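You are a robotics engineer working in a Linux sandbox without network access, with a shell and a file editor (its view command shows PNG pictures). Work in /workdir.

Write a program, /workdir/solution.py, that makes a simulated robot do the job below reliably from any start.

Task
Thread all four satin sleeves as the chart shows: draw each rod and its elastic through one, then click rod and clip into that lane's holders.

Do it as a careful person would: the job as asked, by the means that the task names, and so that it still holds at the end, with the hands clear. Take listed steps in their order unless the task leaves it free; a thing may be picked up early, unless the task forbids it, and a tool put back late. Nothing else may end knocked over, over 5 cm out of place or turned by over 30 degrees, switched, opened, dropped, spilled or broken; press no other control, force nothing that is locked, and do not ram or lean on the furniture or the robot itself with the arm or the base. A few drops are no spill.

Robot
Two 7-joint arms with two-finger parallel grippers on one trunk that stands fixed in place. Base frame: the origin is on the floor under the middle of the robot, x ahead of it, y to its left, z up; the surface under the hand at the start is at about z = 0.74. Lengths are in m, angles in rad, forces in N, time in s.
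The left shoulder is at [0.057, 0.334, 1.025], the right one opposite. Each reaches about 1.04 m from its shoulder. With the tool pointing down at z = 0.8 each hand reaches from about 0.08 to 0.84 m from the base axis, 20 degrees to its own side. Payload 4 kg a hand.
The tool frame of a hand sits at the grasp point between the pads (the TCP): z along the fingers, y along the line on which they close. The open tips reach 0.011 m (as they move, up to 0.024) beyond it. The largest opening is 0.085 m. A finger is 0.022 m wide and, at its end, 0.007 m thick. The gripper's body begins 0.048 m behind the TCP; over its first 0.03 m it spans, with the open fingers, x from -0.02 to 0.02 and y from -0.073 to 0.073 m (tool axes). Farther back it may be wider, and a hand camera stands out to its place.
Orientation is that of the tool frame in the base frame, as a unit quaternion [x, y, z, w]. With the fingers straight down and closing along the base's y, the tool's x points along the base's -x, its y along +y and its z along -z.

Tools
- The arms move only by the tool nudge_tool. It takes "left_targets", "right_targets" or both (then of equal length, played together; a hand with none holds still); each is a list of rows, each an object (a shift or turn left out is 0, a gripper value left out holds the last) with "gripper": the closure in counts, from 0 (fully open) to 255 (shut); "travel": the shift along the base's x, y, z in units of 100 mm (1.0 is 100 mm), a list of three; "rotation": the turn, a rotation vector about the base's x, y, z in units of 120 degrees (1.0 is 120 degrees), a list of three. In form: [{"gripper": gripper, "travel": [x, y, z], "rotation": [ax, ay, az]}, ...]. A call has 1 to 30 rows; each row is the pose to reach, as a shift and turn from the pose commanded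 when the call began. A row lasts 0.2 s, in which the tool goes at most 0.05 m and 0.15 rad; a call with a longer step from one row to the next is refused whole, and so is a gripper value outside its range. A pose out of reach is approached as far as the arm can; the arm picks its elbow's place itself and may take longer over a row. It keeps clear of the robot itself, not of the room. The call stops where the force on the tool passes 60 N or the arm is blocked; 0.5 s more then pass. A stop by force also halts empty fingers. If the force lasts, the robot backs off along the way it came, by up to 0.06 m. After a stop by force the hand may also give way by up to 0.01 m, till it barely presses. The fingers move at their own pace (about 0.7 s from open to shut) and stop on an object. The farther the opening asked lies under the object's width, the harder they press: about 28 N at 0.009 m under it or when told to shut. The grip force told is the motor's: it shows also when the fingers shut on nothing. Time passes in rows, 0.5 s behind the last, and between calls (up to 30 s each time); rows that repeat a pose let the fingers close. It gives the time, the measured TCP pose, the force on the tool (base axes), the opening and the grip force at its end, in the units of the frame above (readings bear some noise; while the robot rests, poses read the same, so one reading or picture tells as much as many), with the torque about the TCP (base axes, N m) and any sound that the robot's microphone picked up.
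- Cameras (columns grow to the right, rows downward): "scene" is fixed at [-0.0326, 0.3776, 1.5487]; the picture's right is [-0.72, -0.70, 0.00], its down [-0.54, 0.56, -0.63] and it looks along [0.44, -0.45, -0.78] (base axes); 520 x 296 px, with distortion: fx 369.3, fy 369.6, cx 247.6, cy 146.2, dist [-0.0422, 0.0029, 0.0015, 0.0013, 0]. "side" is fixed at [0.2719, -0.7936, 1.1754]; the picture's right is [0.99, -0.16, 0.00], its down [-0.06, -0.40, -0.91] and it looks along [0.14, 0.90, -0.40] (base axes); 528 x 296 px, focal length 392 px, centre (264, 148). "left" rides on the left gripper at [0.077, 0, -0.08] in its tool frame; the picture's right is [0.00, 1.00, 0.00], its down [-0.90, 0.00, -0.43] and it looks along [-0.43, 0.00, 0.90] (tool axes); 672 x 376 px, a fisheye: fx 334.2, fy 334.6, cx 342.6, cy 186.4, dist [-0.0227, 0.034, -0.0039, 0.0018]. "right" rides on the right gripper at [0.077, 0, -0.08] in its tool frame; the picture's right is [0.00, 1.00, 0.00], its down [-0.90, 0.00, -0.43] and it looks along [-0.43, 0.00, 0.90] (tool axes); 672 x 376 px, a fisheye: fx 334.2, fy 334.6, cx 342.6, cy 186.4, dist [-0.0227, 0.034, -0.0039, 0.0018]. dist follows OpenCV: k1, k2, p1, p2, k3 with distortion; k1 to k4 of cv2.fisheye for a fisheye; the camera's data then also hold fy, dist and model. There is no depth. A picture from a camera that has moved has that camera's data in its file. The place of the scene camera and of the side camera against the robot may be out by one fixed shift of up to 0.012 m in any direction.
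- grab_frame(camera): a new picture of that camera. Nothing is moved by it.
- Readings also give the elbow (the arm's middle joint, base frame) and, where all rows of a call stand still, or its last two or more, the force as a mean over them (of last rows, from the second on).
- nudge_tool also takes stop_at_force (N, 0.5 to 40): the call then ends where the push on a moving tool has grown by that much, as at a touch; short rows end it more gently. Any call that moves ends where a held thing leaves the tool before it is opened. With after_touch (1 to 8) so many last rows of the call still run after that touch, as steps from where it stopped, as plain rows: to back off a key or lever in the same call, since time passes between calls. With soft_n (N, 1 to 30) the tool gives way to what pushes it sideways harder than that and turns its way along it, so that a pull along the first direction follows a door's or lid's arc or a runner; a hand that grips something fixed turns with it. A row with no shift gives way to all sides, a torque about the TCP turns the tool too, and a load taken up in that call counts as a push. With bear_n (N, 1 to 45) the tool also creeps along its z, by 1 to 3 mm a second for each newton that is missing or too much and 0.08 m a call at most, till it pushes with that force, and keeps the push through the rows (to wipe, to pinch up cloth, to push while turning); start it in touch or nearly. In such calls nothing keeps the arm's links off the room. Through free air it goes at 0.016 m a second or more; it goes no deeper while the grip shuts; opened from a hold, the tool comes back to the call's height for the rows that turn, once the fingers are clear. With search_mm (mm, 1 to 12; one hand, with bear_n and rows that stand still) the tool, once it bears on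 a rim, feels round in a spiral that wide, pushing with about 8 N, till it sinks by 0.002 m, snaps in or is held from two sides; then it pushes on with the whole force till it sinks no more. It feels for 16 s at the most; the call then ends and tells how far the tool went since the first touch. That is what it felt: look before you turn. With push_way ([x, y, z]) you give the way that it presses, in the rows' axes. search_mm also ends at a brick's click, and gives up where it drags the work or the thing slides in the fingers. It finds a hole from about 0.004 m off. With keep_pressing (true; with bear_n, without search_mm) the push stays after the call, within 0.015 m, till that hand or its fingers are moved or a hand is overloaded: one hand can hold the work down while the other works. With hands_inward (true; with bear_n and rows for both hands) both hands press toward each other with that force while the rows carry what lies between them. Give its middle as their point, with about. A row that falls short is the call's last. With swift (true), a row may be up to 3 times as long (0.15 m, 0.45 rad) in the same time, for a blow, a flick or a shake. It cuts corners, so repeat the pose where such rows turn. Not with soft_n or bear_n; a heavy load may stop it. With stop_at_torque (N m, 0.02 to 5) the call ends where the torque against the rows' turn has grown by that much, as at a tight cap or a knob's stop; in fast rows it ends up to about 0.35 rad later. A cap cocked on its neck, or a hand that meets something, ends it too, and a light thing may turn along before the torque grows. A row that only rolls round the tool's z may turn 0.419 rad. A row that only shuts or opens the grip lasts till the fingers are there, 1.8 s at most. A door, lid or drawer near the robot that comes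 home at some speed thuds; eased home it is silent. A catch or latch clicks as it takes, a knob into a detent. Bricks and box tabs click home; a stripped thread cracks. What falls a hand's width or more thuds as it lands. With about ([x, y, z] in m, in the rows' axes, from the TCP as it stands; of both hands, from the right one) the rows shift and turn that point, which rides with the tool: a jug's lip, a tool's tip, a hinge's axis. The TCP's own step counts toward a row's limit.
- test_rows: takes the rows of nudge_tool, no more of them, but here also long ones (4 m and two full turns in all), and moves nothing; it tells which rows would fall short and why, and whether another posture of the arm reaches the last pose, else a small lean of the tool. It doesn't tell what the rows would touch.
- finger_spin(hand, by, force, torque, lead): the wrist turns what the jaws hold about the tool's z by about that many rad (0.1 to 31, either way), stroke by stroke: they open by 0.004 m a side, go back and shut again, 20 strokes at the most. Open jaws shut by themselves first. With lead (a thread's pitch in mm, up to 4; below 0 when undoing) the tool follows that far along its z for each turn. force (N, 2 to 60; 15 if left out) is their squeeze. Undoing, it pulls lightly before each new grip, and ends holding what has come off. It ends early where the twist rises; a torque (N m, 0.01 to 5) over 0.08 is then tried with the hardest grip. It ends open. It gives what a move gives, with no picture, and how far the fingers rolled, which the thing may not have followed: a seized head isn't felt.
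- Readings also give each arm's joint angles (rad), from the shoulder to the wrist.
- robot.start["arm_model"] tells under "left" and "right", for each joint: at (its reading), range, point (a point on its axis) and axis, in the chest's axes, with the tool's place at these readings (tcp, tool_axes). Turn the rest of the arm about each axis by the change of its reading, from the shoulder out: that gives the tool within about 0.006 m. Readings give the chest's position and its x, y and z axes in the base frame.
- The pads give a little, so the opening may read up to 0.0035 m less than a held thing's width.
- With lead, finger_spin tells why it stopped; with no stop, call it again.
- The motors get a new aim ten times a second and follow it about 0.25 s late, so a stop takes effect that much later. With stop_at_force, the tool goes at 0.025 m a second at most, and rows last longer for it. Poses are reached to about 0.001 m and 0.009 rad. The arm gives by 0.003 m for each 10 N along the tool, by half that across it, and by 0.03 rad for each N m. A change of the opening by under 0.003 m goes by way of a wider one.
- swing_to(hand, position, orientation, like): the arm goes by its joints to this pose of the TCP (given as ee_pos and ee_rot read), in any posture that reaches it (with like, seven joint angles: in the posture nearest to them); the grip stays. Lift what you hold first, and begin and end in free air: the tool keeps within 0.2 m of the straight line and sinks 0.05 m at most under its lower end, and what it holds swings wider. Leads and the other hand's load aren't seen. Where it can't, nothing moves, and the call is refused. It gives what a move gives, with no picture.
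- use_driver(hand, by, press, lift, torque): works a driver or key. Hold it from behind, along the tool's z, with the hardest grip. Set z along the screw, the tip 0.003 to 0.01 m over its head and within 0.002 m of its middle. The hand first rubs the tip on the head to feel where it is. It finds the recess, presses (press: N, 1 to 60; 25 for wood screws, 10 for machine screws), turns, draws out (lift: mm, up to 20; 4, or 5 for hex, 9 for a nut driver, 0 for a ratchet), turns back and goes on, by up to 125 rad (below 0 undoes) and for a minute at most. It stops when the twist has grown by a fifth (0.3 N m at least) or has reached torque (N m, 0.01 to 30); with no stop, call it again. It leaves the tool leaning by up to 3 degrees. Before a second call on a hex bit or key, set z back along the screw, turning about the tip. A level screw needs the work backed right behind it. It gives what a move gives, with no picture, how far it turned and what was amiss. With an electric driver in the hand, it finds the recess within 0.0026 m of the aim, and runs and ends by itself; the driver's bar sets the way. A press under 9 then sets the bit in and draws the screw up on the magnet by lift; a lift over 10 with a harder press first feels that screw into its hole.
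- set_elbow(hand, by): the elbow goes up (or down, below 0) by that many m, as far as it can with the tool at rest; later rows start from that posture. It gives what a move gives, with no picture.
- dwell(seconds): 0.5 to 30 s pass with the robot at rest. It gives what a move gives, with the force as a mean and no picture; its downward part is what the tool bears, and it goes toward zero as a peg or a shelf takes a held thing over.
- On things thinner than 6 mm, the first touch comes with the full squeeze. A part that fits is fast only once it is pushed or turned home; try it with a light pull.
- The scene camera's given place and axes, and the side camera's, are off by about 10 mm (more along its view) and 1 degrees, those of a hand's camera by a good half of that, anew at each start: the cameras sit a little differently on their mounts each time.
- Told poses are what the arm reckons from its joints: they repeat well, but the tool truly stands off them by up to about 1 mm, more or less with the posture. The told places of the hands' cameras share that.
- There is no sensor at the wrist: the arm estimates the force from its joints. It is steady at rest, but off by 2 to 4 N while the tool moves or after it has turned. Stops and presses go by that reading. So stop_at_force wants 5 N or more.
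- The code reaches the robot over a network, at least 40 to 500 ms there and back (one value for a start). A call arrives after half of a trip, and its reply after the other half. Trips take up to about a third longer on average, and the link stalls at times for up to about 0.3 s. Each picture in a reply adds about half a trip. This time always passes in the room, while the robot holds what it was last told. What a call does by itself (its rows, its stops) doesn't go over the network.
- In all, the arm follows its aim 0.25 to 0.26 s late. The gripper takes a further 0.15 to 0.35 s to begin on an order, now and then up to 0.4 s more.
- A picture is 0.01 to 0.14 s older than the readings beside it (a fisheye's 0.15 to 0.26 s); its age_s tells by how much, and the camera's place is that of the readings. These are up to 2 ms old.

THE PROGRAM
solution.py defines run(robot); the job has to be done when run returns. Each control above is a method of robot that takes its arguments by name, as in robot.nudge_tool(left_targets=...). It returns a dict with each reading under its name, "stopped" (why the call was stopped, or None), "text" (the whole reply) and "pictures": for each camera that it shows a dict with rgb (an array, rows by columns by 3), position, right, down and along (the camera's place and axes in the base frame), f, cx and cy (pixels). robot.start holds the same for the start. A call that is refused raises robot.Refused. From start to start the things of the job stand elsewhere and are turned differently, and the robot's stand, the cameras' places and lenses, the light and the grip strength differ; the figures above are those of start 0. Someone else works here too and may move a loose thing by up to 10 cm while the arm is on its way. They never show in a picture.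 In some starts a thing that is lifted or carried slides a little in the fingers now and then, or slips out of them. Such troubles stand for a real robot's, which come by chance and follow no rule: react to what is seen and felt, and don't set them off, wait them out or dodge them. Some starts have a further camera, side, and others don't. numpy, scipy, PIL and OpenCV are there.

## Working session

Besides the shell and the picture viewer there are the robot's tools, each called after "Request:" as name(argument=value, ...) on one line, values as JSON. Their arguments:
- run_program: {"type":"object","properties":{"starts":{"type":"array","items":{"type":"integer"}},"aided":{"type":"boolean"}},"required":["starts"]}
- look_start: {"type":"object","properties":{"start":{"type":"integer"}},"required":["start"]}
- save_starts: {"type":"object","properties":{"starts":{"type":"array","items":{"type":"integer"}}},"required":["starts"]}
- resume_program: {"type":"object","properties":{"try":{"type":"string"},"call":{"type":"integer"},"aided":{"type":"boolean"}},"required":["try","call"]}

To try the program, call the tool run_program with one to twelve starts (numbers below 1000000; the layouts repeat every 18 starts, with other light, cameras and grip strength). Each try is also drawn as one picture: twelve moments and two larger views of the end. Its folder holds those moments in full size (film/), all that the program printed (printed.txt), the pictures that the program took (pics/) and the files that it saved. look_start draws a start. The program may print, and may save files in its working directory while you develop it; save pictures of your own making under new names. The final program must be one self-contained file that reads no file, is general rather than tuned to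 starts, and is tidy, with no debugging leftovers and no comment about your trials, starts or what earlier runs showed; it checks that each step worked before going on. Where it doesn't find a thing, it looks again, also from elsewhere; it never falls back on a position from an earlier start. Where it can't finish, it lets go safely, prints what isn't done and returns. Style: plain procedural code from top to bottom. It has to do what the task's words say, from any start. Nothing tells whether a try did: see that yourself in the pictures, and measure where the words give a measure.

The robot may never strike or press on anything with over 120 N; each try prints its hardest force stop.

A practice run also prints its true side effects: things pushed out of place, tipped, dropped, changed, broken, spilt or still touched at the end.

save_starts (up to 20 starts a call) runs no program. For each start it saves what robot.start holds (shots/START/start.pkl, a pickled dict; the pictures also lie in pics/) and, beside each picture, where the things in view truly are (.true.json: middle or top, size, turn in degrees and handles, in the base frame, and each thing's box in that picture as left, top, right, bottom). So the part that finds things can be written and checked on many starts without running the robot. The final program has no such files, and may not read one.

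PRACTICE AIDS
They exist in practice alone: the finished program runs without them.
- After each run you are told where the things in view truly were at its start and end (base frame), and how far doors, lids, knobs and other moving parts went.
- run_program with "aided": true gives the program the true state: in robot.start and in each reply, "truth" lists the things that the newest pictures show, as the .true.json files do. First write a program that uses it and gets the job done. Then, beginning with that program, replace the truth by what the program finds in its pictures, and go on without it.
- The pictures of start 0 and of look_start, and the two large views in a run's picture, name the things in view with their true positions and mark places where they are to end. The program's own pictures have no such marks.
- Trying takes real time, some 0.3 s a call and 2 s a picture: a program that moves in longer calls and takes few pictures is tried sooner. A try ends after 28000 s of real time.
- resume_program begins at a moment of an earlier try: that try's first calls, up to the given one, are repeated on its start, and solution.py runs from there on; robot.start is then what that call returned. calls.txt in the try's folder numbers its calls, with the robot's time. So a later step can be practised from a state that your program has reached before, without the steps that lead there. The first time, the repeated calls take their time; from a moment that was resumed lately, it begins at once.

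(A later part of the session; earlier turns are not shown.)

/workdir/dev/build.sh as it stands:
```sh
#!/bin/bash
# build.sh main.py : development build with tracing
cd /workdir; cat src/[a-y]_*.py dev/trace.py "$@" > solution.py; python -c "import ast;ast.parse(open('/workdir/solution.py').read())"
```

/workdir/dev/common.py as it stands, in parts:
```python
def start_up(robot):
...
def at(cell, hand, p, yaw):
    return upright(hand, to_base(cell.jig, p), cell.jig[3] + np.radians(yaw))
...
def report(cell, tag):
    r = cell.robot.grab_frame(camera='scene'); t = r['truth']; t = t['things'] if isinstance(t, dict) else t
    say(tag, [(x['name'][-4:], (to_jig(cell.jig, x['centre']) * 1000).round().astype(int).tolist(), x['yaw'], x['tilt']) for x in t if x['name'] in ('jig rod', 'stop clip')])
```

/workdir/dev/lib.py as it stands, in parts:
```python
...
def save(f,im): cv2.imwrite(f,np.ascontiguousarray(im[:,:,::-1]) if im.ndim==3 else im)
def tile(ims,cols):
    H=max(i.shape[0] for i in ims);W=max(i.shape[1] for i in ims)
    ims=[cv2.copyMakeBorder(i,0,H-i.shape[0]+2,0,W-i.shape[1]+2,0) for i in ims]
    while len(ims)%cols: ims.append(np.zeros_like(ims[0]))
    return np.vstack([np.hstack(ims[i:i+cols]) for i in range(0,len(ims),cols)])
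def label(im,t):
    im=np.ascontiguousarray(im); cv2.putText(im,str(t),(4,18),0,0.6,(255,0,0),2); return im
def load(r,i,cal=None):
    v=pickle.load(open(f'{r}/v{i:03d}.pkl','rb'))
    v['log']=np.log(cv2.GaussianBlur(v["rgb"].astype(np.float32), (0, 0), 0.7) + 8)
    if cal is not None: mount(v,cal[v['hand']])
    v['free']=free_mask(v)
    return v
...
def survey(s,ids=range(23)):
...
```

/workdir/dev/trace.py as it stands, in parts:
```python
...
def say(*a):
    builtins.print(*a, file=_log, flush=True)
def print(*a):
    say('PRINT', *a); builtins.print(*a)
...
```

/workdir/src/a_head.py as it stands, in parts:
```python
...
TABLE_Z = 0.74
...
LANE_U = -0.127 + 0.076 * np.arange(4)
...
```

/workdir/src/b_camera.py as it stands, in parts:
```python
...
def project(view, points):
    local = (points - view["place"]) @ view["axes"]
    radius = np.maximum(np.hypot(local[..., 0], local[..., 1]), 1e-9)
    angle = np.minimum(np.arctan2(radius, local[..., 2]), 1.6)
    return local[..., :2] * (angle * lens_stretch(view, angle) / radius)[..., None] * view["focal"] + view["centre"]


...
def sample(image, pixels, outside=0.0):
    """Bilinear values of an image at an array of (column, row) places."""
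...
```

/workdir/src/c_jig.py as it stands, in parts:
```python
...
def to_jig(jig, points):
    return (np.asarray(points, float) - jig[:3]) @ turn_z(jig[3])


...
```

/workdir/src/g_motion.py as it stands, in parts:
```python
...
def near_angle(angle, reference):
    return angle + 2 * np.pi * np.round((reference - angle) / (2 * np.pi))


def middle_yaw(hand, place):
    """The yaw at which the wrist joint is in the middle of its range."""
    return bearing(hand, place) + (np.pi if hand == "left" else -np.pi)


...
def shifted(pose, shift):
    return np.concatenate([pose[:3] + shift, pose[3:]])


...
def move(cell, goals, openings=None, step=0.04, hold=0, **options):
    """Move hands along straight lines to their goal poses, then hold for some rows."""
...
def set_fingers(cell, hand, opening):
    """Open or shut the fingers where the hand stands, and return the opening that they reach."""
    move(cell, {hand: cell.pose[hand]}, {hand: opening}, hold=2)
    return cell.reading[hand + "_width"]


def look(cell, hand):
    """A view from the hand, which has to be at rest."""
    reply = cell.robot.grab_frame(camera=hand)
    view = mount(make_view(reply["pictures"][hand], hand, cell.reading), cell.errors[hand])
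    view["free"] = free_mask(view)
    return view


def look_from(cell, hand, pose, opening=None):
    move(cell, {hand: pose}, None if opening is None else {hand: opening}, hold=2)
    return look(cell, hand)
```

View /workdir/v/a.png

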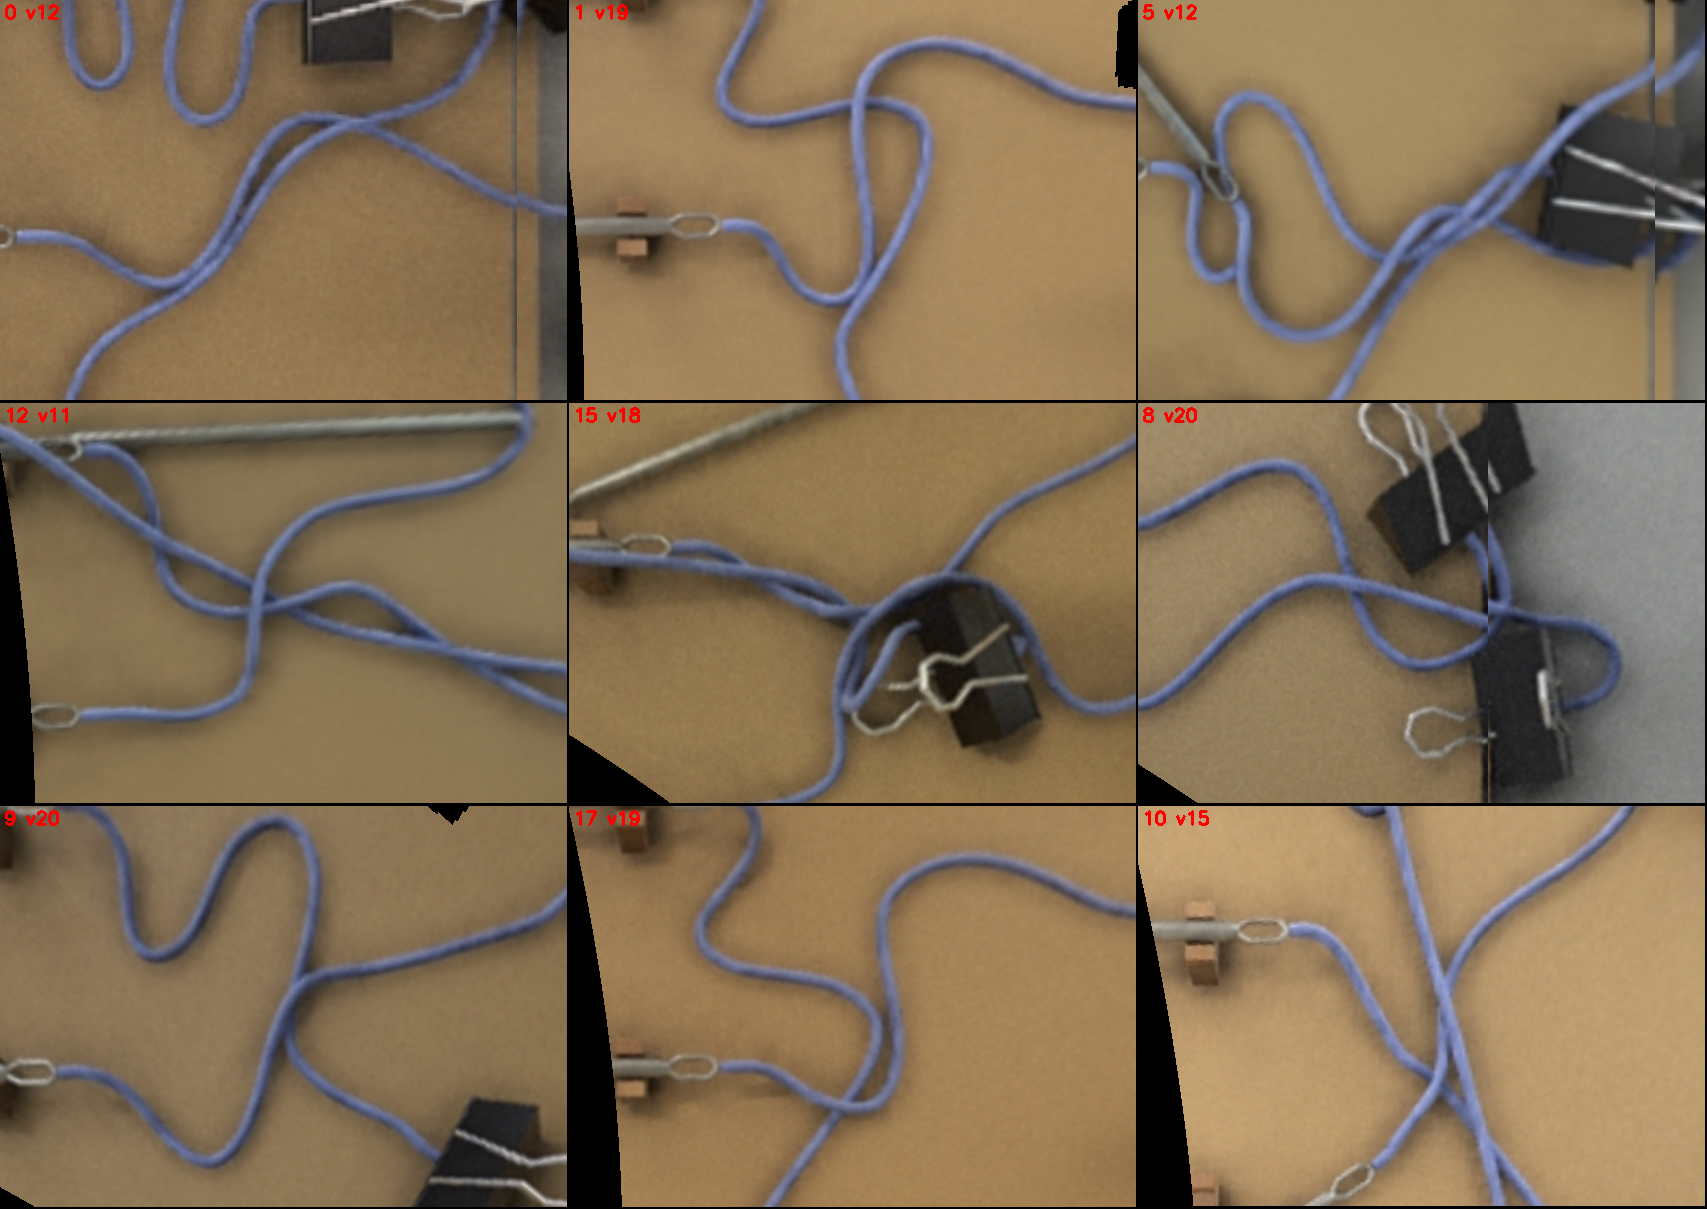

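```bash
cd /workdir; cat >> dev/lib.py <<'E'
def crop(v,P,r=60,sc=2,im=None):
    c=project(v,np.asarray(P,float)); im=v['rgb'] if im is None else im
    M=np.array([[sc,0,sc*(r-c[0])],[0,sc,sc*(r-c[1])]],float)
    return cv2.warpAffine(im,M,(2*r*sc,2*r*sc),flags=cv2.INTER_CUBIC),M
E
cat > /tmp/t.py <<'E'
exec(open('/workdir/dev/lib.py').read())
ims=[]
for s,k in ((0,2),(0,3),(3,2),(5,0),(5,2),(8,1),(8,2),(10,3),(10,2),(12,0),(14,1),(15,1),(16,2),(13,0),(2,0),(4,2),(1,2),(11,2),(7,2),(12,3)):
    j,V,T=survey(s,[15+2*k,16+2*k])
    c=[t for t in T if t['name']=='stop clip'][k]
    for v in V: ims.append(label(crop(v,c['centre'])[0],f"{s}.{k}"))
save('v/a.png',tile(ims,8))
E
python /tmp/t.py
```

```text
(no output)
```

View /workdir/v/a.png

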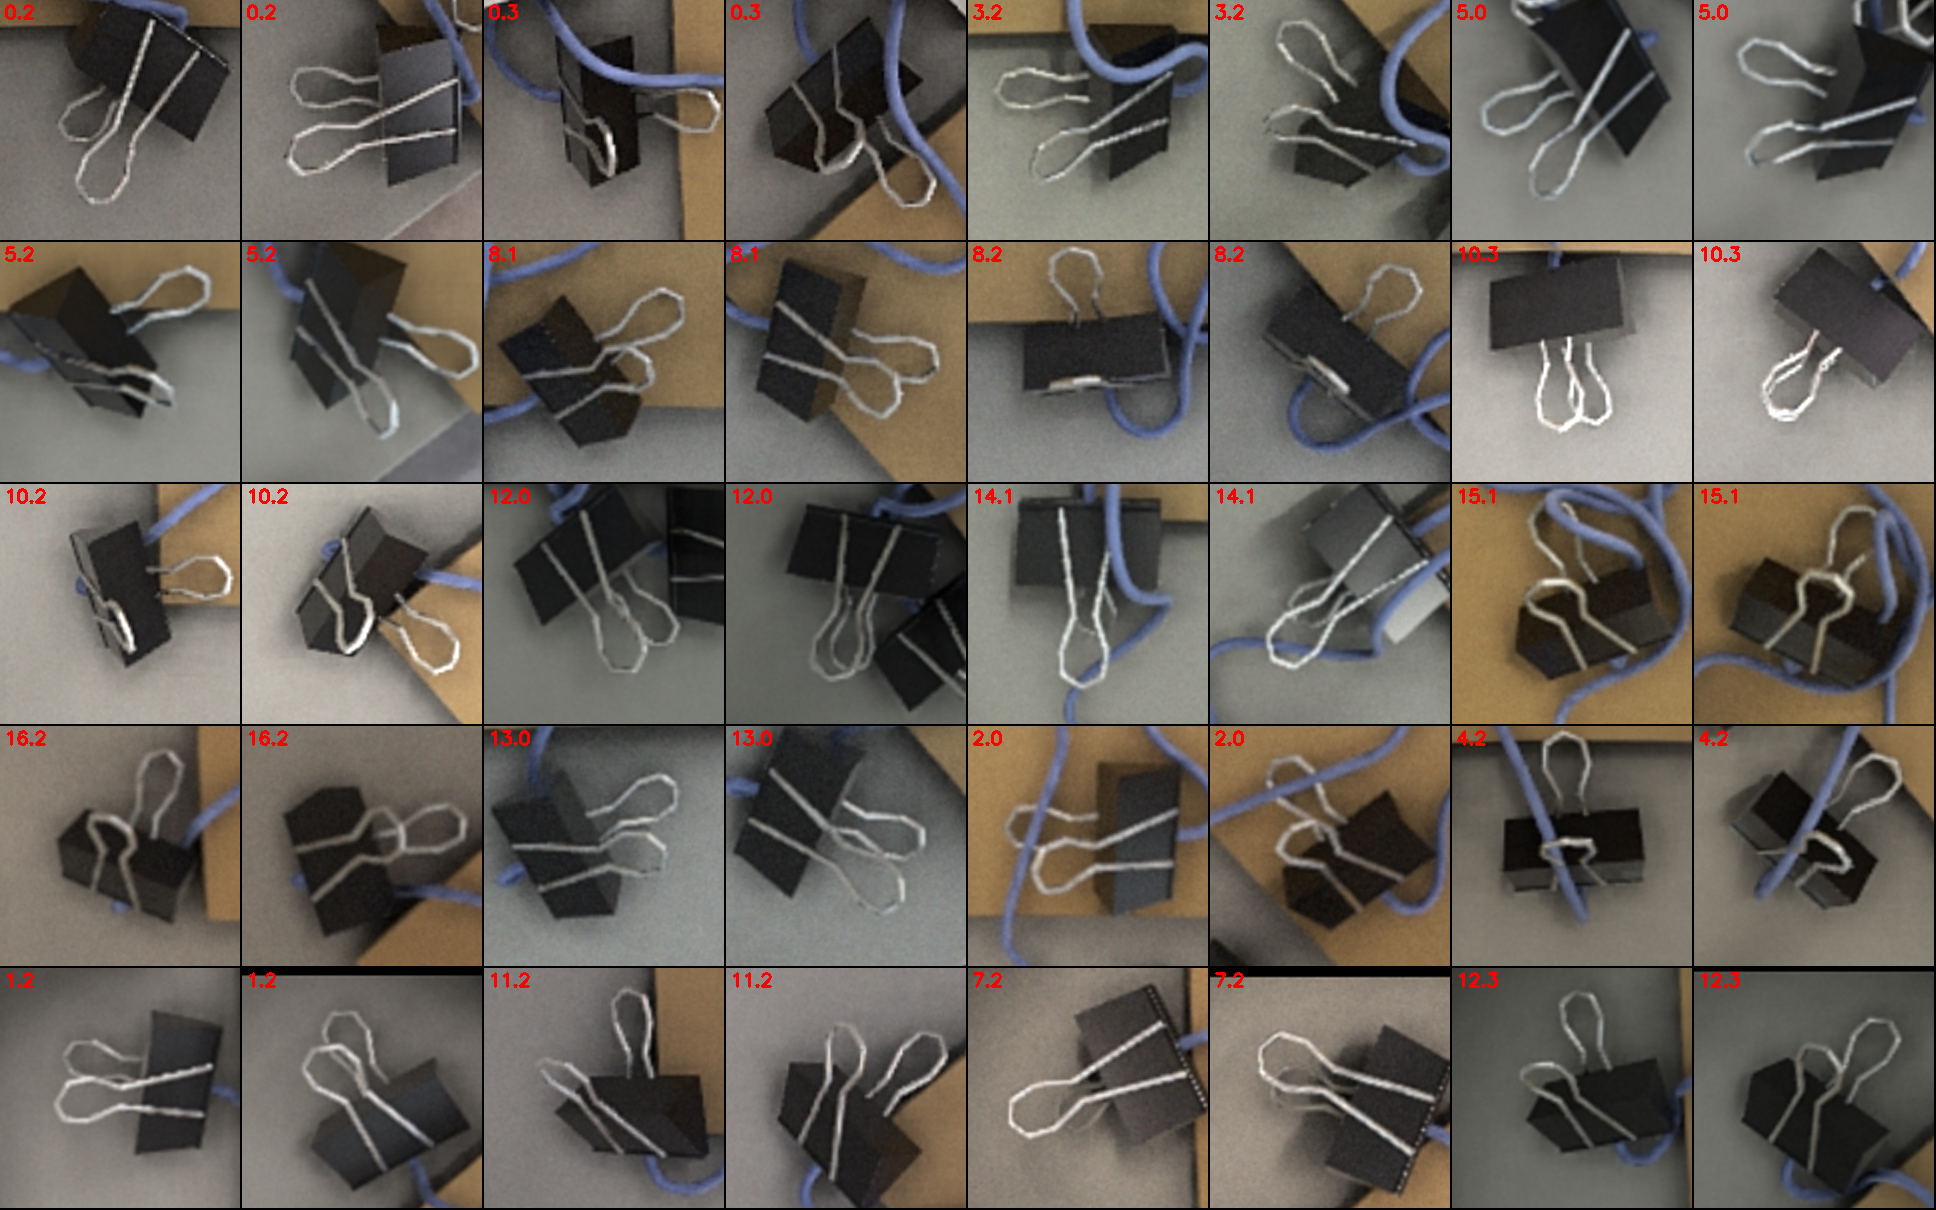

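```bash
cd /workdir; cat > /tmp/t.py <<'E'
exec(open('/workdir/dev/lib.py').read())
ims=[]
for s,k in ((10,3),(4,2),(15,1)):
    j,V,T=survey(s,range(23))
    c=[t for t in T if t['name']=='stop clip'][k]; print(c)
    V=[v for v in V if sample(v['free'],project(v,np.array([c['centre']])))[0]>0.9]
    V.sort(key=lambda v:np.linalg.norm(v['place']-c['centre']))
    for v in V[:6]: ims.append(label(crop(v,c['centre'],52,3)[0],f"{s}.{k} {v['id']}"))
save('v/a.png',tile(ims,6))
for s in range(18):
    T=json.load(open(f'shots/{s}/pics/000_scene.true.json'))['things']
    print(s,[(t['size'],t['tilt']) for t in T if t['name']=='stop clip' and (t['size']!=[0.049,0.041,0.039] or t['tilt']>12)])
E
python /tmp/t.py
```

```text
{'name': 'stop clip', 'centre': [0.338, 0.216, 0.748], 'size': [0.049, 0.041, 0.039], 'yaw': -84.0, 'tilt': 139, 'foot_top_z': [0.714, 0.782], 'box': [179, 93, 195, 110]}
{'name': 'stop clip', 'centre': [0.38, 0.196, 0.765], 'size': [0.049, 0.041, 0.039], 'yaw': 94.0, 'tilt': 14, 'foot_top_z': [0.74, 0.79], 'box': [219, 98, 232, 110]}
{'name': 'stop clip', 'centre': [0.488, 0.123, 0.773], 'size': [0.049, 0.041, 0.039], 'yaw': 113.0, 'tilt': 5, 'foot_top_z': [0.752, 0.794], 'box': [227, 101, 244, 114]}
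0 [([0.049, 0.041, 0.039], 18), ([0.049, 0.041, 0.039], 18)]
1 [([0.049, 0.041, 0.039], 17), ([0.049, 0.041, 0.039], 17)]
2 []
3 [([0.049, 0.041, 0.039], 15), ([0.049, 0.041, 0.039], 18)]
4 [([0.049, 0.041, 0.039], 14)]
5 [([0.049, 0.041, 0.039], 20), ([0.049, 0.041, 0.039], 22), ([0.049, 0.041, 0.039], 24)]
6 [([0.049, 0.041, 0.039], 16)]
7 [([0.049, 0.041, 0.039], 27), ([0.049, 0.041, 0.039], 21), ([0.049, 0.041, 0.039], 23)]
8 [([0.049, 0.041, 0.039], 27), ([0.049, 0.041, 0.039], 20)]
9 []
10 [([0.049, 0.041, 0.039], 22), ([0.049, 0.041, 0.039], 139)]
11 [([0.049, 0.041, 0.039], 28)]
12 []
13 [([0.049, 0.041, 0.039], 17)]
14 [([0.049, 0.041, 0.039], 18)]
15 []
16 [([0.049, 0.041, 0.039], 20)]
17 [([0.049, 0.041, 0.039], 16)]
```

View /workdir/v/a.png

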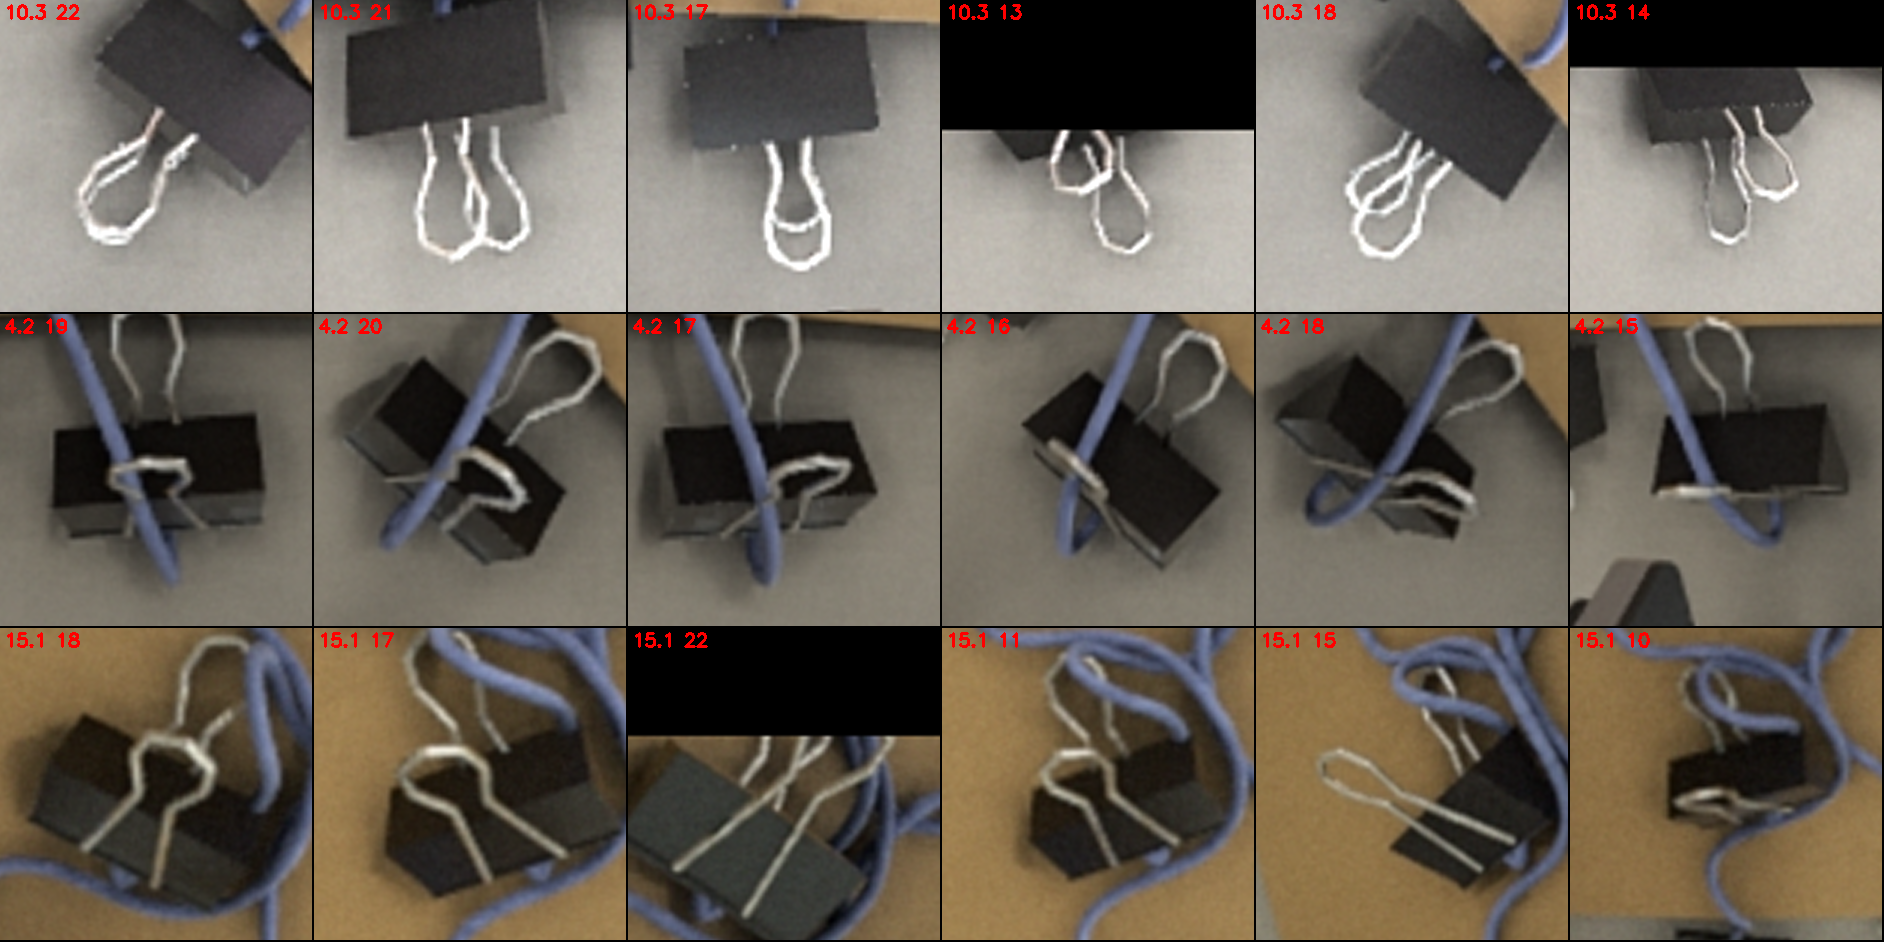

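```bash
cd /workdir; cat >> dev/common.py <<'E'
def true_pick(cell, lane, view):
    jig = cell.jig; u = LANE_U[lane]
    rods = [x for x in view['truth'] if x['name'] == 'jig rod' and to_jig(jig, x['centre'])[1] > 0.03]
    rod = min(rods, key=lambda x: np.linalg.norm(to_jig(jig, x['centre'])[:2] - [u, 0.135]))
    a = np.radians(rod['yaw']); d = np.array([np.cos(a), np.sin(a), 0]); c = np.array(rod['centre'])
    g = c - 0.033 * d
    yaw = near_angle(a + np.pi, middle_yaw('left', g))
    floor = TABLE_Z + (0.012 if c[2] > 0.752 else 0)
    grasp = np.array([*g, yaw, 0, 0]); depth = max(0.0157, 0.0245 - (c[2] - floor)); grasp[2] += depth
    move(cell, {'left': shifted(grasp, [0, 0, 0.1])}, {'left': 0.025})
    move(cell, {'left': shifted(grasp, [0, 0, 0.012])}); move(cell, {'left': grasp}, stop_at_force=8)
    say('width', set_fingers(cell, 'left', 0))
    return depth
E
cat > dev/hang.py <<'E'

def run(robot):
    cell = start_up(robot); jig = cell.jig
    move(cell, {'right': at(cell, 'right', (-0.02, 0.0, 0.2), 90 - 360 + 0)}) if False else None
    for lane in (3, 2, 1, 0):
        u = LANE_U[lane]
        view = look_from(cell, 'left', at(cell, 'left', (0, 0.27, 0.24), 90), 0.085)
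        depth = true_pick(cell, lane, view)
        def tail(p, yaw=90):
            a = np.radians(yaw)
            return at(cell, 'left', np.array(p) + [-0.042 * np.cos(a), -0.042 * np.sin(a), depth], yaw)
        move(cell, {'left': shifted(cell.pose['left'], [0, 0, 0.06])}, step=0.02)
        move(cell, {'left': tail((u * 0.5, 0.30, 0.17))}, step=0.015)
        move(cell, {'left': tail((u * 0.5, 0.30, 0.35))}, step=0.01, hold=5); look(cell, 'left'); report(cell, 'hang')
        for i in range(4): report(cell, 'hang')
        move(cell, {'left': tail((u, 0.27, 0.31))}, step=0.005, hold=5); look(cell, 'left'); report(cell, 'over')
        move(cell, {'left': tail((u, 0.27, 0.29))}, step=0.005, hold=2); look(cell, 'left'); report(cell, 'touch')
        for a in (15, 30, 45, 60):
            a = np.radians(a); move(cell, {'left': tail((u, 0.27 - 0.25 * np.sin(a), 0.25 * np.cos(a) + 0.02))}, step=0.01, hold=2); look(cell, 'left'); report(cell, 'lay')
        move(cell, {'left': tail((u, 0.21, 0.06))}, step=0.02); move(cell, {'left': tail((u, 0.21, 0.016))}, stop_at_force=8)
        set_fingers(cell, 'left', 0.025); move(cell, {'left': shifted(cell.pose['left'], [0, 0, 0.1])}); report(cell, 'end')
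    look_from(cell, 'left', at(cell, 'left', (0, 0.27, 0.24), 90))
E
sed -i 's/say(tag, \[(x\[.name.\]\[-4:\], /say(tag, cell.reading["time_s"], [(x["name"][-3], /' dev/common.py; sed -i "s/if x\['name'\] in ('jig rod', 'stop clip')\])/if x['name'] in TRACE.get('names', ('stop clip',))])/" dev/common.py
dev/build.sh dev/common.py dev/hang.py
```

```text
(no output)
```

Request:
run_program(starts=[1,4], aided=true)

```text
start 1: the program ran to its end; ended at 261 s after 174 calls; force stops 0; side effects: none; picture: runs/013_start1/film.png
truly, at the start (base frame, m): elastic cord middle [0.406, 0.179, 0.755]; stop clip middle [0.399, 0.248, 0.771], turned -90.0 degrees; jig rod middle [0.392, 0.063, 0.766], turned -90.0 degrees; elastic cord middle [0.474, 0.198, 0.755]; stop clip middle [0.467, 0.311, 0.765], turned -117.0 degrees; jig rod middle [0.468, 0.062, 0.766], turned -90.0 degrees; elastic cord middle [0.611, 0.172, 0.755]; stop clip middle [0.724, 0.178, 0.759], turned 166.0 degrees; jig rod middle [0.544, 0.062, 0.766], turned -90.0 degrees; elastic cord middle [0.596, 0.205, 0.755]; stop clip middle [0.613, 0.318, 0.763], turned -130.0 degrees; jig rod middle [0.62, 0.061, 0.766], turned -90.0 degrees; threading jig middle [0.518, -0.073, 0.773], turned -90.0 degrees; threading chart middle [0.747, -0.08, 0.886], turned -90.0 degrees
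truly, at the end (base frame, m): elastic cord middle [0.386, 0.112, 0.757]; stop clip middle [0.386, 0.171, 0.771], turned -103.0 degrees; jig rod middle [0.391, 0.061, 0.766], turned -90.0 degrees; elastic cord middle [0.471, 0.114, 0.757]; stop clip middle [0.522, 0.165, 0.772], turned -127.0 degrees; jig rod middle [0.467, 0.062, 0.766], turned -91.0 degrees; elastic cord middle [0.556, 0.097, 0.758]; stop clip middle [0.553, 0.155, 0.771], turned -75.0 degrees; jig rod middle [0.543, 0.061, 0.768], turned -91.0 degrees; elastic cord middle [0.627, 0.104, 0.757]; stop clip middle [0.617, 0.168, 0.771], turned -101.0 degrees; jig rod middle [0.622, 0.06, 0.768], turned -93.0 degrees; threading jig middle [0.518, -0.073, 0.773], turned -90.0 degrees; threading chart middle [0.747, -0.08, 0.886], turned -90.0 degrees

start 4: the program ran to its end; ended at 196 s after 173 calls; force stops 0; side effects: none; picture: runs/013_start4/film.png
truly, at the start (base frame, m): elastic cord middle [0.279, 0.116, 0.754]; stop clip middle [0.309, 0.146, 0.771], turned 100.0 degrees; jig rod middle [0.293, -0.056, 0.766], turned -90.0 degrees; elastic cord middle [0.404, 0.102, 0.755]; stop clip middle [0.441, 0.2, 0.759], turned -95.0 degrees; jig rod middle [0.369, -0.057, 0.766], turned -90.0 degrees; elastic cord middle [0.411, 0.131, 0.757]; stop clip middle [0.38, 0.196, 0.765], turned 94.0 degrees; jig rod middle [0.445, -0.057, 0.766], turned -90.0 degrees; elastic cord middle [0.553, 0.081, 0.755]; stop clip middle [0.563, 0.171, 0.771], turned -41.0 degrees; jig rod middle [0.521, -0.058, 0.766], turned -90.0 degrees; threading jig middle [0.419, -0.192, 0.773], turned -90.0 degrees; threading chart middle [0.651, -0.177, 0.886], turned -90.0 degrees
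truly, at the end (base frame, m): elastic cord middle [0.311, 0.137, 0.754]; stop clip middle [0.309, 0.146, 0.771], turned 100.0 degrees; jig rod middle [0.334, 0.017, 0.755], turned -95.0 degrees; elastic cord middle [0.369, -0.004, 0.755]; stop clip middle [0.377, 0.063, 0.771], turned -92.0 degrees; jig rod middle [0.369, -0.055, 0.766], turned -90.0 degrees; elastic cord middle [0.432, 0.015, 0.769]; stop clip middle [0.446, 0.07, 0.77], turned -93.0 degrees; jig rod middle [0.444, -0.057, 0.767], turned -89.0 degrees; elastic cord middle [0.519, 0.001, 0.769]; stop clip middle [0.514, 0.049, 0.77], turned 47.0 degrees; jig rod middle [0.52, -0.058, 0.766], turned -90.0 degrees; threading jig middle [0.419, -0.192, 0.773], turned -90.0 degrees; threading chart middle [0.651, -0.177, 0.886], turned -90.0 degrees
```

```bash
cd /workdir; for s in 1 4; do grep -vE "^   \. " runs/013_start$s/log.txt | sed "s/'l', //g; s/\.0,/,/g; s/[][(]//g" | cut -c1-200 | awk '!/^hang/ || ++n%5<3'; done
```

```text
cal  0.5176113  -0.07331226  0.75194779 -0.00348716 0.9425396825396826
width 0.0048
hang 59.0 -120, 321, 19, -90, 0), -52, 384, 13, -117, 17), 206, 252, 7, 166, 0), 70, 337, 86, 99, 98)
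hang 59.0 -120, 321, 19, -90, 0), -52, 384, 13, -117, 17), 206, 252, 7, 166, 0), 34, 322, 84, 56, 102)
hang 59.0 -120, 321, 19, -90, 0), -52, 384, 13, -117, 17), 206, 252, 7, 166, 0), 43, 280, 85, 70, 108)
over 66.6 -120, 321, 19, -90, 0), -52, 384, 13, -117, 17), 206, 252, 7, 166, 0), 93, 263, 44, 71, 106)
touch 69.7 -120, 321, 19, -90, 0), -52, 384, 13, -117, 17), 206, 252, 7, 166, 0), 93, 322, 27, 50, 97)
lay 73.4 -120, 321, 19, -90, 0), -52, 384, 13, -117, 17), 206, 252, 7, 166, 0), 108, 301, 18, 82, 108)
lay 77.0 -120, 321, 19, -90, 0), -52, 384, 13, -117, 17), 206, 252, 7, 166, 0), 107, 300, 18, 82, 106)
lay 80.5 -120, 321, 19, -90, 0), -52, 384, 13, -118, 17), 206, 252, 7, 166, 0), 98, 242, 19, -102, 0)
lay 84.2 -120, 321, 19, -90, 0), -52, 384, 13, -118, 17), 206, 252, 7, 166, 0), 98, 242, 19, -102, 0)
end 93.5 -120, 321, 19, -90, 0), -52, 384, 13, -118, 17), 206, 252, 7, 166, 0), 98, 242, 19, -102, 0)
width 0.0048
hang 113.3 -120, 321, 19, -90, 0), -52, 384, 13, -118, 17), 11, 307, 83, 29, 103), 98, 242, 19, -102, 0)
hang 113.3 -120, 321, 19, -90, 0), -52, 384, 13, -118, 17), 52, 314, 86, 59, 96), 98, 242, 19, -102, 0)
hang 113.3 -120, 321, 19, -90, 0), -52, 384, 13, -118, 17), 11, 316, 83, 21, 102), 98, 242, 19, -102, 0)
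over 120.0 -120, 321, 19, -90, 0), -52, 384, 13, -118, 17), 3, 282, 44, 17, 106), 98, 242, 19, -102, 0)
touch 123.2 -120, 321, 19, -90, 0), -52, 384, 13, -118, 17), 58, 291, 26, 49, 97), 98, 242, 19, -102, 0)
lay 126.9 -120, 321, 19, -90, 0), -52, 384, 13, -118, 17), 54, 277, 18, 33, 108), 98, 242, 19, -102, 0)
lay 130.4 -120, 321, 19, -90, 0), -52, 384, 13, -118, 17), 54, 277, 18, 33, 108), 98, 242, 19, -102, 0)
lay 133.9 -120, 321, 19, -90, 0), -52, 384, 13, -118, 17), 54, 277, 18, 33, 108), 98, 242, 19, -102, 0)
lay 137.4 -120, 321, 19, -90, 0), -52, 384, 13, -118, 17), 35, 227, 19, -73, 0), 99, 242, 19, -101, 0)
end 146.9 -120, 321, 19, -90, 0), -52, 384, 13, -118, 17), 35, 228, 19, -75, 0), 99, 242, 19, -101, 0)
width 0.0048
hang 167.4 -120, 321, 19, -90, 0), -25, 316, 83, 53, 102), 35, 228, 19, -75, 0), 99, 242, 19, -101, 0)
hang 167.4 -120, 321, 19, -90, 0), -13, 331, 85, 50, 98), 35, 228, 19, -75, 0), 99, 242, 19, -101, 0)
hang 167.4 -120, 321, 19, -90, 0), -13, 301, 83, 60, 103), 35, 228, 19, -75, 0), 99, 242, 19, -101, 0)
over 174.4 -120, 321, 19, -90, 0), -56, 274, 43, 53, 104), 35, 228, 19, -75, 0), 99, 242, 19, -101, 0)
touch 177.5 -120, 321, 19, -90, 0), -35, 277, 24, 64, 101), 35, 228, 19, -75, 0), 99, 242, 19, -101, 0)
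lay 181.2 -120, 321, 19, -90, 0), -30, 305, 18, 51, 108), 35, 228, 19, -75, 0), 99, 242, 19, -101, 0)
lay 184.8 -120, 321, 19, -90, 0), 4, 238, 20, -127, 90), 35, 228, 19, -75, 0), 99, 242, 19, -101, 0)
lay 188.3 -120, 321, 19, -90, 0), 4, 238, 20, -127, 90), 35, 228, 19, -75, 0), 99, 242, 19, -101, 0)
lay 191.8 -120, 321, 19, -90, 0), 4, 238, 20, -127, 90), 35, 228, 19, -75, 0), 99, 242, 19, -101, 0)
end 201.7 -120, 321, 19, -90, 0), 4, 238, 20, -127, 90), 35, 228, 19, -75, 0), 99, 242, 19, -101, 0)
width 0.0048
hang 222.0 -41, 301, 84, 86, 102), 4, 238, 20, -127, 90), 35, 228, 19, -75, 0), 99, 242, 19, -101, 0)
hang 222.0 -88, 334, 86, 43, 99), 4, 238, 20, -127, 90), 35, 228, 19, -75, 0), 99, 242, 19, -101, 0)
hang 222.0 -71, 325, 84, 66, 100), 4, 238, 20, -127, 90), 35, 228, 19, -75, 0), 99, 242, 19, -101, 0)
over 230.7 -124, 286, 44, 79, 100), 4, 238, 20, -127, 90), 35, 228, 19, -75, 0), 99, 242, 19, -101, 0)
touch 233.8 -124, 286, 24, 81, 101), 4, 238, 20, -127, 90), 35, 228, 19, -75, 0), 99, 242, 19, -101, 0)
lay 237.6 -123, 287, 18, 76, 108), 4, 238, 20, -127, 90), 35, 228, 19, -75, 0), 99, 242, 19, -101, 0)
lay 241.2 -123, 287, 18, 76, 108), 4, 238, 20, -127, 90), 35, 228, 19, -75, 0), 99, 242, 19, -101, 0)
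lay 244.8 -124, 286, 19, 76, 106), 4, 238, 20, -127, 90), 35, 228, 19, -75, 0), 99, 242, 19, -101, 0)
lay 248.3 -132, 244, 19, -104, 0), 4, 238, 20, -127, 90), 35, 228, 19, -75, 0), 99, 242, 19, -101, 0)
end 257.7 -132, 244, 19, -103, 0), 4, 238, 20, -127, 90), 35, 228, 19, -75, 0), 99, 242, 19, -101, 0)
cal  0.41910802 -0.19141965  0.75200023 -0.009822   0.877715704531347
width 0.0048
hang 34.7 -113, 336, 19, 100, 0), 18, 392, 7, -95, 0), -43, 387, 13, 94, 14), 42, 321, 84, 24, 102)
hang 34.7 -113, 336, 19, 100, 0), 18, 392, 7, -95, 0), -43, 387, 13, 94, 14), 38, 286, 85, 43, 107)
hang 34.7 -113, 336, 19, 100, 0), 18, 392, 7, -95, 0), -43, 387, 13, 94, 14), 66, 296, 84, 58, 103)
over 40.1 -113, 336, 19, 100, 0), 18, 392, 7, -95, 0), -43, 387, 13, 94, 14), 126, 312, 47, 60, 96)
touch 42.3 -113, 336, 19, 100, 0), 18, 392, 7, -95, 0), -43, 387, 13, 94, 14), 123, 306, 26, 63, 97)
lay 45.2 -113, 336, 19, 100, 0), 18, 392, 7, -95, 0), -43, 387, 13, 94, 14), 93, 241, 18, 47, 108)
lay 47.8 -113, 336, 19, 100, 0), 18, 392, 7, -95, 0), -43, 387, 13, 94, 14), 93, 241, 18, 47, 108)
lay 50.5 -113, 336, 19, 100, 0), 18, 392, 7, -95, 0), -43, 387, 13, 94, 14), 93, 241, 18, 47, 108)
lay 53.1 -113, 336, 19, 100, 0), 18, 392, 7, -95, 0), -43, 387, 13, 94, 14), 93, 241, 18, 47, 108)
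end 61.3 -113, 336, 19, 100, 0), 18, 392, 7, -95, 0), -43, 387, 13, 94, 14), 93, 241, 18, 47, 108)
width 0.0048
hang 79.2 -113, 336, 19, 100, 0), 18, 391, 7, -95, 0), 18, 322, 85, -94, 104), 93, 241, 18, 47, 108)
hang 79.2 -113, 336, 19, 100, 0), 18, 391, 7, -95, 0), 14, 310, 84, -90, 102), 93, 241, 18, 47, 108)
hang 79.2 -113, 336, 19, 100, 0), 18, 391, 7, -95, 0), 6, 269, 86, -62, 94), 93, 241, 18, 47, 108)
over 83.9 -113, 336, 19, 100, 0), 18, 391, 7, -95, 0), 22, 273, 44, -95, 101), 93, 241, 18, 47, 108)
touch 86.2 -113, 336, 19, 100, 0), 18, 391, 7, -95, 0), 22, 263, 24, -89, 99), 93, 241, 18, 47, 108)
lay 89.0 -113, 336, 19, 100, 0), 18, 391, 7, -95, 0), 24, 262, 18, -93, 108), 93, 241, 18, 47, 108)
lay 91.7 -113, 336, 19, 100, 0), 18, 391, 7, -95, 0), 24, 262, 18, -93, 108), 93, 241, 18, 47, 108)
lay 94.3 -113, 336, 19, 100, 0), 18, 391, 7, -95, 0), 24, 262, 18, -93, 108), 93, 241, 18, 47, 108)
lay 96.9 -113, 336, 19, 100, 0), 18, 391, 7, -95, 0), 24, 262, 18, -93, 108), 93, 241, 18, 47, 108)
end 104.9 -113, 336, 19, 100, 0), 18, 391, 7, -95, 0), 24, 262, 18, -93, 108), 93, 241, 18, 47, 108)
width 0.0048
hang 122.6 -113, 336, 19, 100, 0), -26, 344, 87, 67, 96), 24, 262, 18, -93, 108), 93, 241, 18, 47, 108)
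hang 122.6 -113, 336, 19, 100, 0), -28, 323, 85, 67, 101), 24, 262, 18, -93, 108), 93, 241, 18, 47, 108)
hang 122.6 -113, 336, 19, 100, 0), -22, 283, 86, 76, 106), 24, 262, 18, -93, 108), 93, 241, 18, 47, 108)
over 127.3 -113, 336, 19, 100, 0), -55, 287, 44, 66, 102), 24, 262, 18, -93, 108), 93, 241, 18, 47, 108)
touch 129.6 -113, 336, 19, 100, 0), -58, 286, 24, 71, 101), 24, 262, 18, -93, 108), 93, 241, 18, 47, 108)
lay 132.4 -113, 336, 19, 100, 0), -42, 293, 18, 83, 108), 24, 262, 18, -93, 108), 93, 241, 18, 47, 108)
lay 135.1 -113, 336, 19, 100, 0), -42, 293, 18, 83, 108), 24, 262, 18, -93, 108), 93, 241, 18, 47, 108)
lay 137.7 -113, 336, 19, 100, 0), -42, 291, 20, 83, 101), 24, 262, 18, -93, 108), 93, 241, 18, 47, 108)
lay 140.4 -113, 336, 19, 100, 0), -45, 254, 19, -92, 0), 24, 262, 18, -93, 108), 93, 241, 18, 47, 108)
end 148.3 -113, 336, 19, 100, 0), -45, 254, 19, -92, 0), 24, 262, 18, -93, 108), 93, 241, 18, 47, 108)
width 0.0048
hang 166.6 -113, 336, 19, 100, 0), -45, 254, 19, -92, 0), 24, 262, 18, -93, 108), 93, 241, 18, 47, 108)
hang 166.6 -113, 336, 19, 100, 0), -45, 254, 19, -92, 0), 24, 262, 18, -93, 108), 93, 241, 18, 47, 108)
hang 166.6 -113, 336, 19, 100, 0), -45, 254, 19, -92, 0), 24, 262, 18, -93, 108), 93, 241, 18, 47, 108)
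over 173.0 -113, 336, 19, 100, 0), -45, 254, 19, -92, 0), 24, 262, 18, -93, 108), 93, 241, 18, 47, 108)
touch 175.2 -113, 336, 19, 100, 0), -45, 254, 19, -92, 0), 24, 262, 18, -93, 108), 93, 241, 18, 47, 108)
lay 178.1 -113, 336, 19, 100, 0), -45, 254, 19, -92, 0), 24, 262, 18, -93, 108), 93, 241, 18, 47, 108)
lay 180.7 -113, 336, 19, 100, 0), -45, 254, 19, -92, 0), 24, 262, 18, -93, 108), 93, 241, 18, 47, 108)
lay 183.3 -113, 336, 19, 100, 0), -45, 254, 19, -92, 0), 24, 262, 18, -93, 108), 93, 241, 18, 47, 108)
lay 186.0 -113, 336, 19, 100, 0), -45, 254, 19, -92, 0), 24, 262, 18, -93, 108), 93, 241, 18, 47, 108)
end 193.9 -113, 336, 19, 100, 0), -45, 254, 19, -92, 0), 24, 262, 18, -93, 108), 93, 241, 18, 47, 108)
```

```bash
cd /workdir; grep -A7 "^width" runs/013_start4/log.txt | tail -9 | cut -c1-420; grep -E "view|^touch|^lay" runs/013_start4/log.txt | cut -c1-30 | tr '\n' ' ' | cut -c1-600; cat > /tmp/t.py <<'E'
exec(open('/workdir/dev/lib.py').read())
ims=[]
for r in ('runs/013_start1','runs/013_start4'):
  for k in range(3):
    for i in (9,11,12,13):
        v=load(r,i+8*k)
        c=[t for t in v['truth'] if t['name']=='stop clip']
        c=min(c,key=lambda t:np.linalg.norm(np.array(t['centre'][:2])-v['tcp'][:2]-[0,0.06]) - 0.1*(t['tilt']>60))
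        ims.append(label(crop(v,c['centre'],40,3)[0],f"{i+8*k} {c['yaw']:.0f} {c['tilt']}"))
save('v/a.png',np.vstack([tile(ims,8),cv2.resize(tile([load('runs/013_start1',i)['rgb'] for i in (9,12,15)],3),(1936,362))]))
E
python /tmp/t.py
```

```text
--
width 0.0048
   . 157.5 l [-0.1277, 0.1665, 0.0901] [90.0, 0.0, 0.0] F [-0.7, 0.7, -1.6] w 0.0048 q [0.6, 0.6, -0.5, 1.9, 0.4, 0.8, 0.2] el 0.09  
   . 160.4 l [-0.0642, 0.2579, 0.1856] [89.0, 0.0, -0.0] F [-2.1, 1.0, -1.0] w 0.0 q [0.3, 0.4, -0.6, 1.8, 0.3, 1.0, 0.6] el 0.08 stopped in row 10 (left hand): the held thing left the tool; the commanded pose is now the measured one ['stopped in row 10 (left hand): the held thing left the tool; the commanded pose is now the measured one']
   . 166.6 l [-0.0635, 0.2584, 0.366] [89.0, 0.0, 0.0] F [0.3, 1.5, -2.0] w 0.0 q [0.2, 0.3, -0.7, 1.4, 0.2, 1.5, 0.7] el 0.05  
   . view 33 left
hang 166.6 [('l', [-113, 336, 19], 100.0, 0), ('l', [-45, 254, 19], -92.0, 0), ('l', [24, 262, 18], -93.0, 108), ('l', [93, 241, 18], 47.0, 108)]
hang 166.6 [('l', [-113, 336, 19], 100.0, 0), ('l', [-45, 254, 19], -92.0, 0), ('l', [24, 262, 18], -93.0, 108), ('l', [93, 241, 18], 47.0, 108)]
hang 166.6 [('l', [-113, 336, 19], 100.0, 0), ('l', [-45, 254, 19], -92.0, 0), ('l', [24, 262, 18], -93.0, 108), ('l', [93, 241, 18], 47.0, 108)]
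   . view 0 left    . view 1 right    . view 2 left    . view 3 right    . view 4 left    . view 5 right    . view 6 left    . view 7 right    . view 8 left    . view 9 left    . view 10 left    . view 11 left touch 42.3 [('l', [-113, 336,     . view 12 left lay 45.2 [('l', [-113, 336, 19    . view 13 left lay 47.8 [('l', [-113, 336, 19    . view 14 left lay 50.5 [('l', [-113, 336, 19    . view 15 left lay 53.1 [('l', [-113, 336, 19    . view 16 left    . view 17 left    . view 18 left    . view 19 left touch 86.2 [('l', [-113, 336,     . view 20 left lay 89.0 [('l', [-113, 336, 19    . view 2
```

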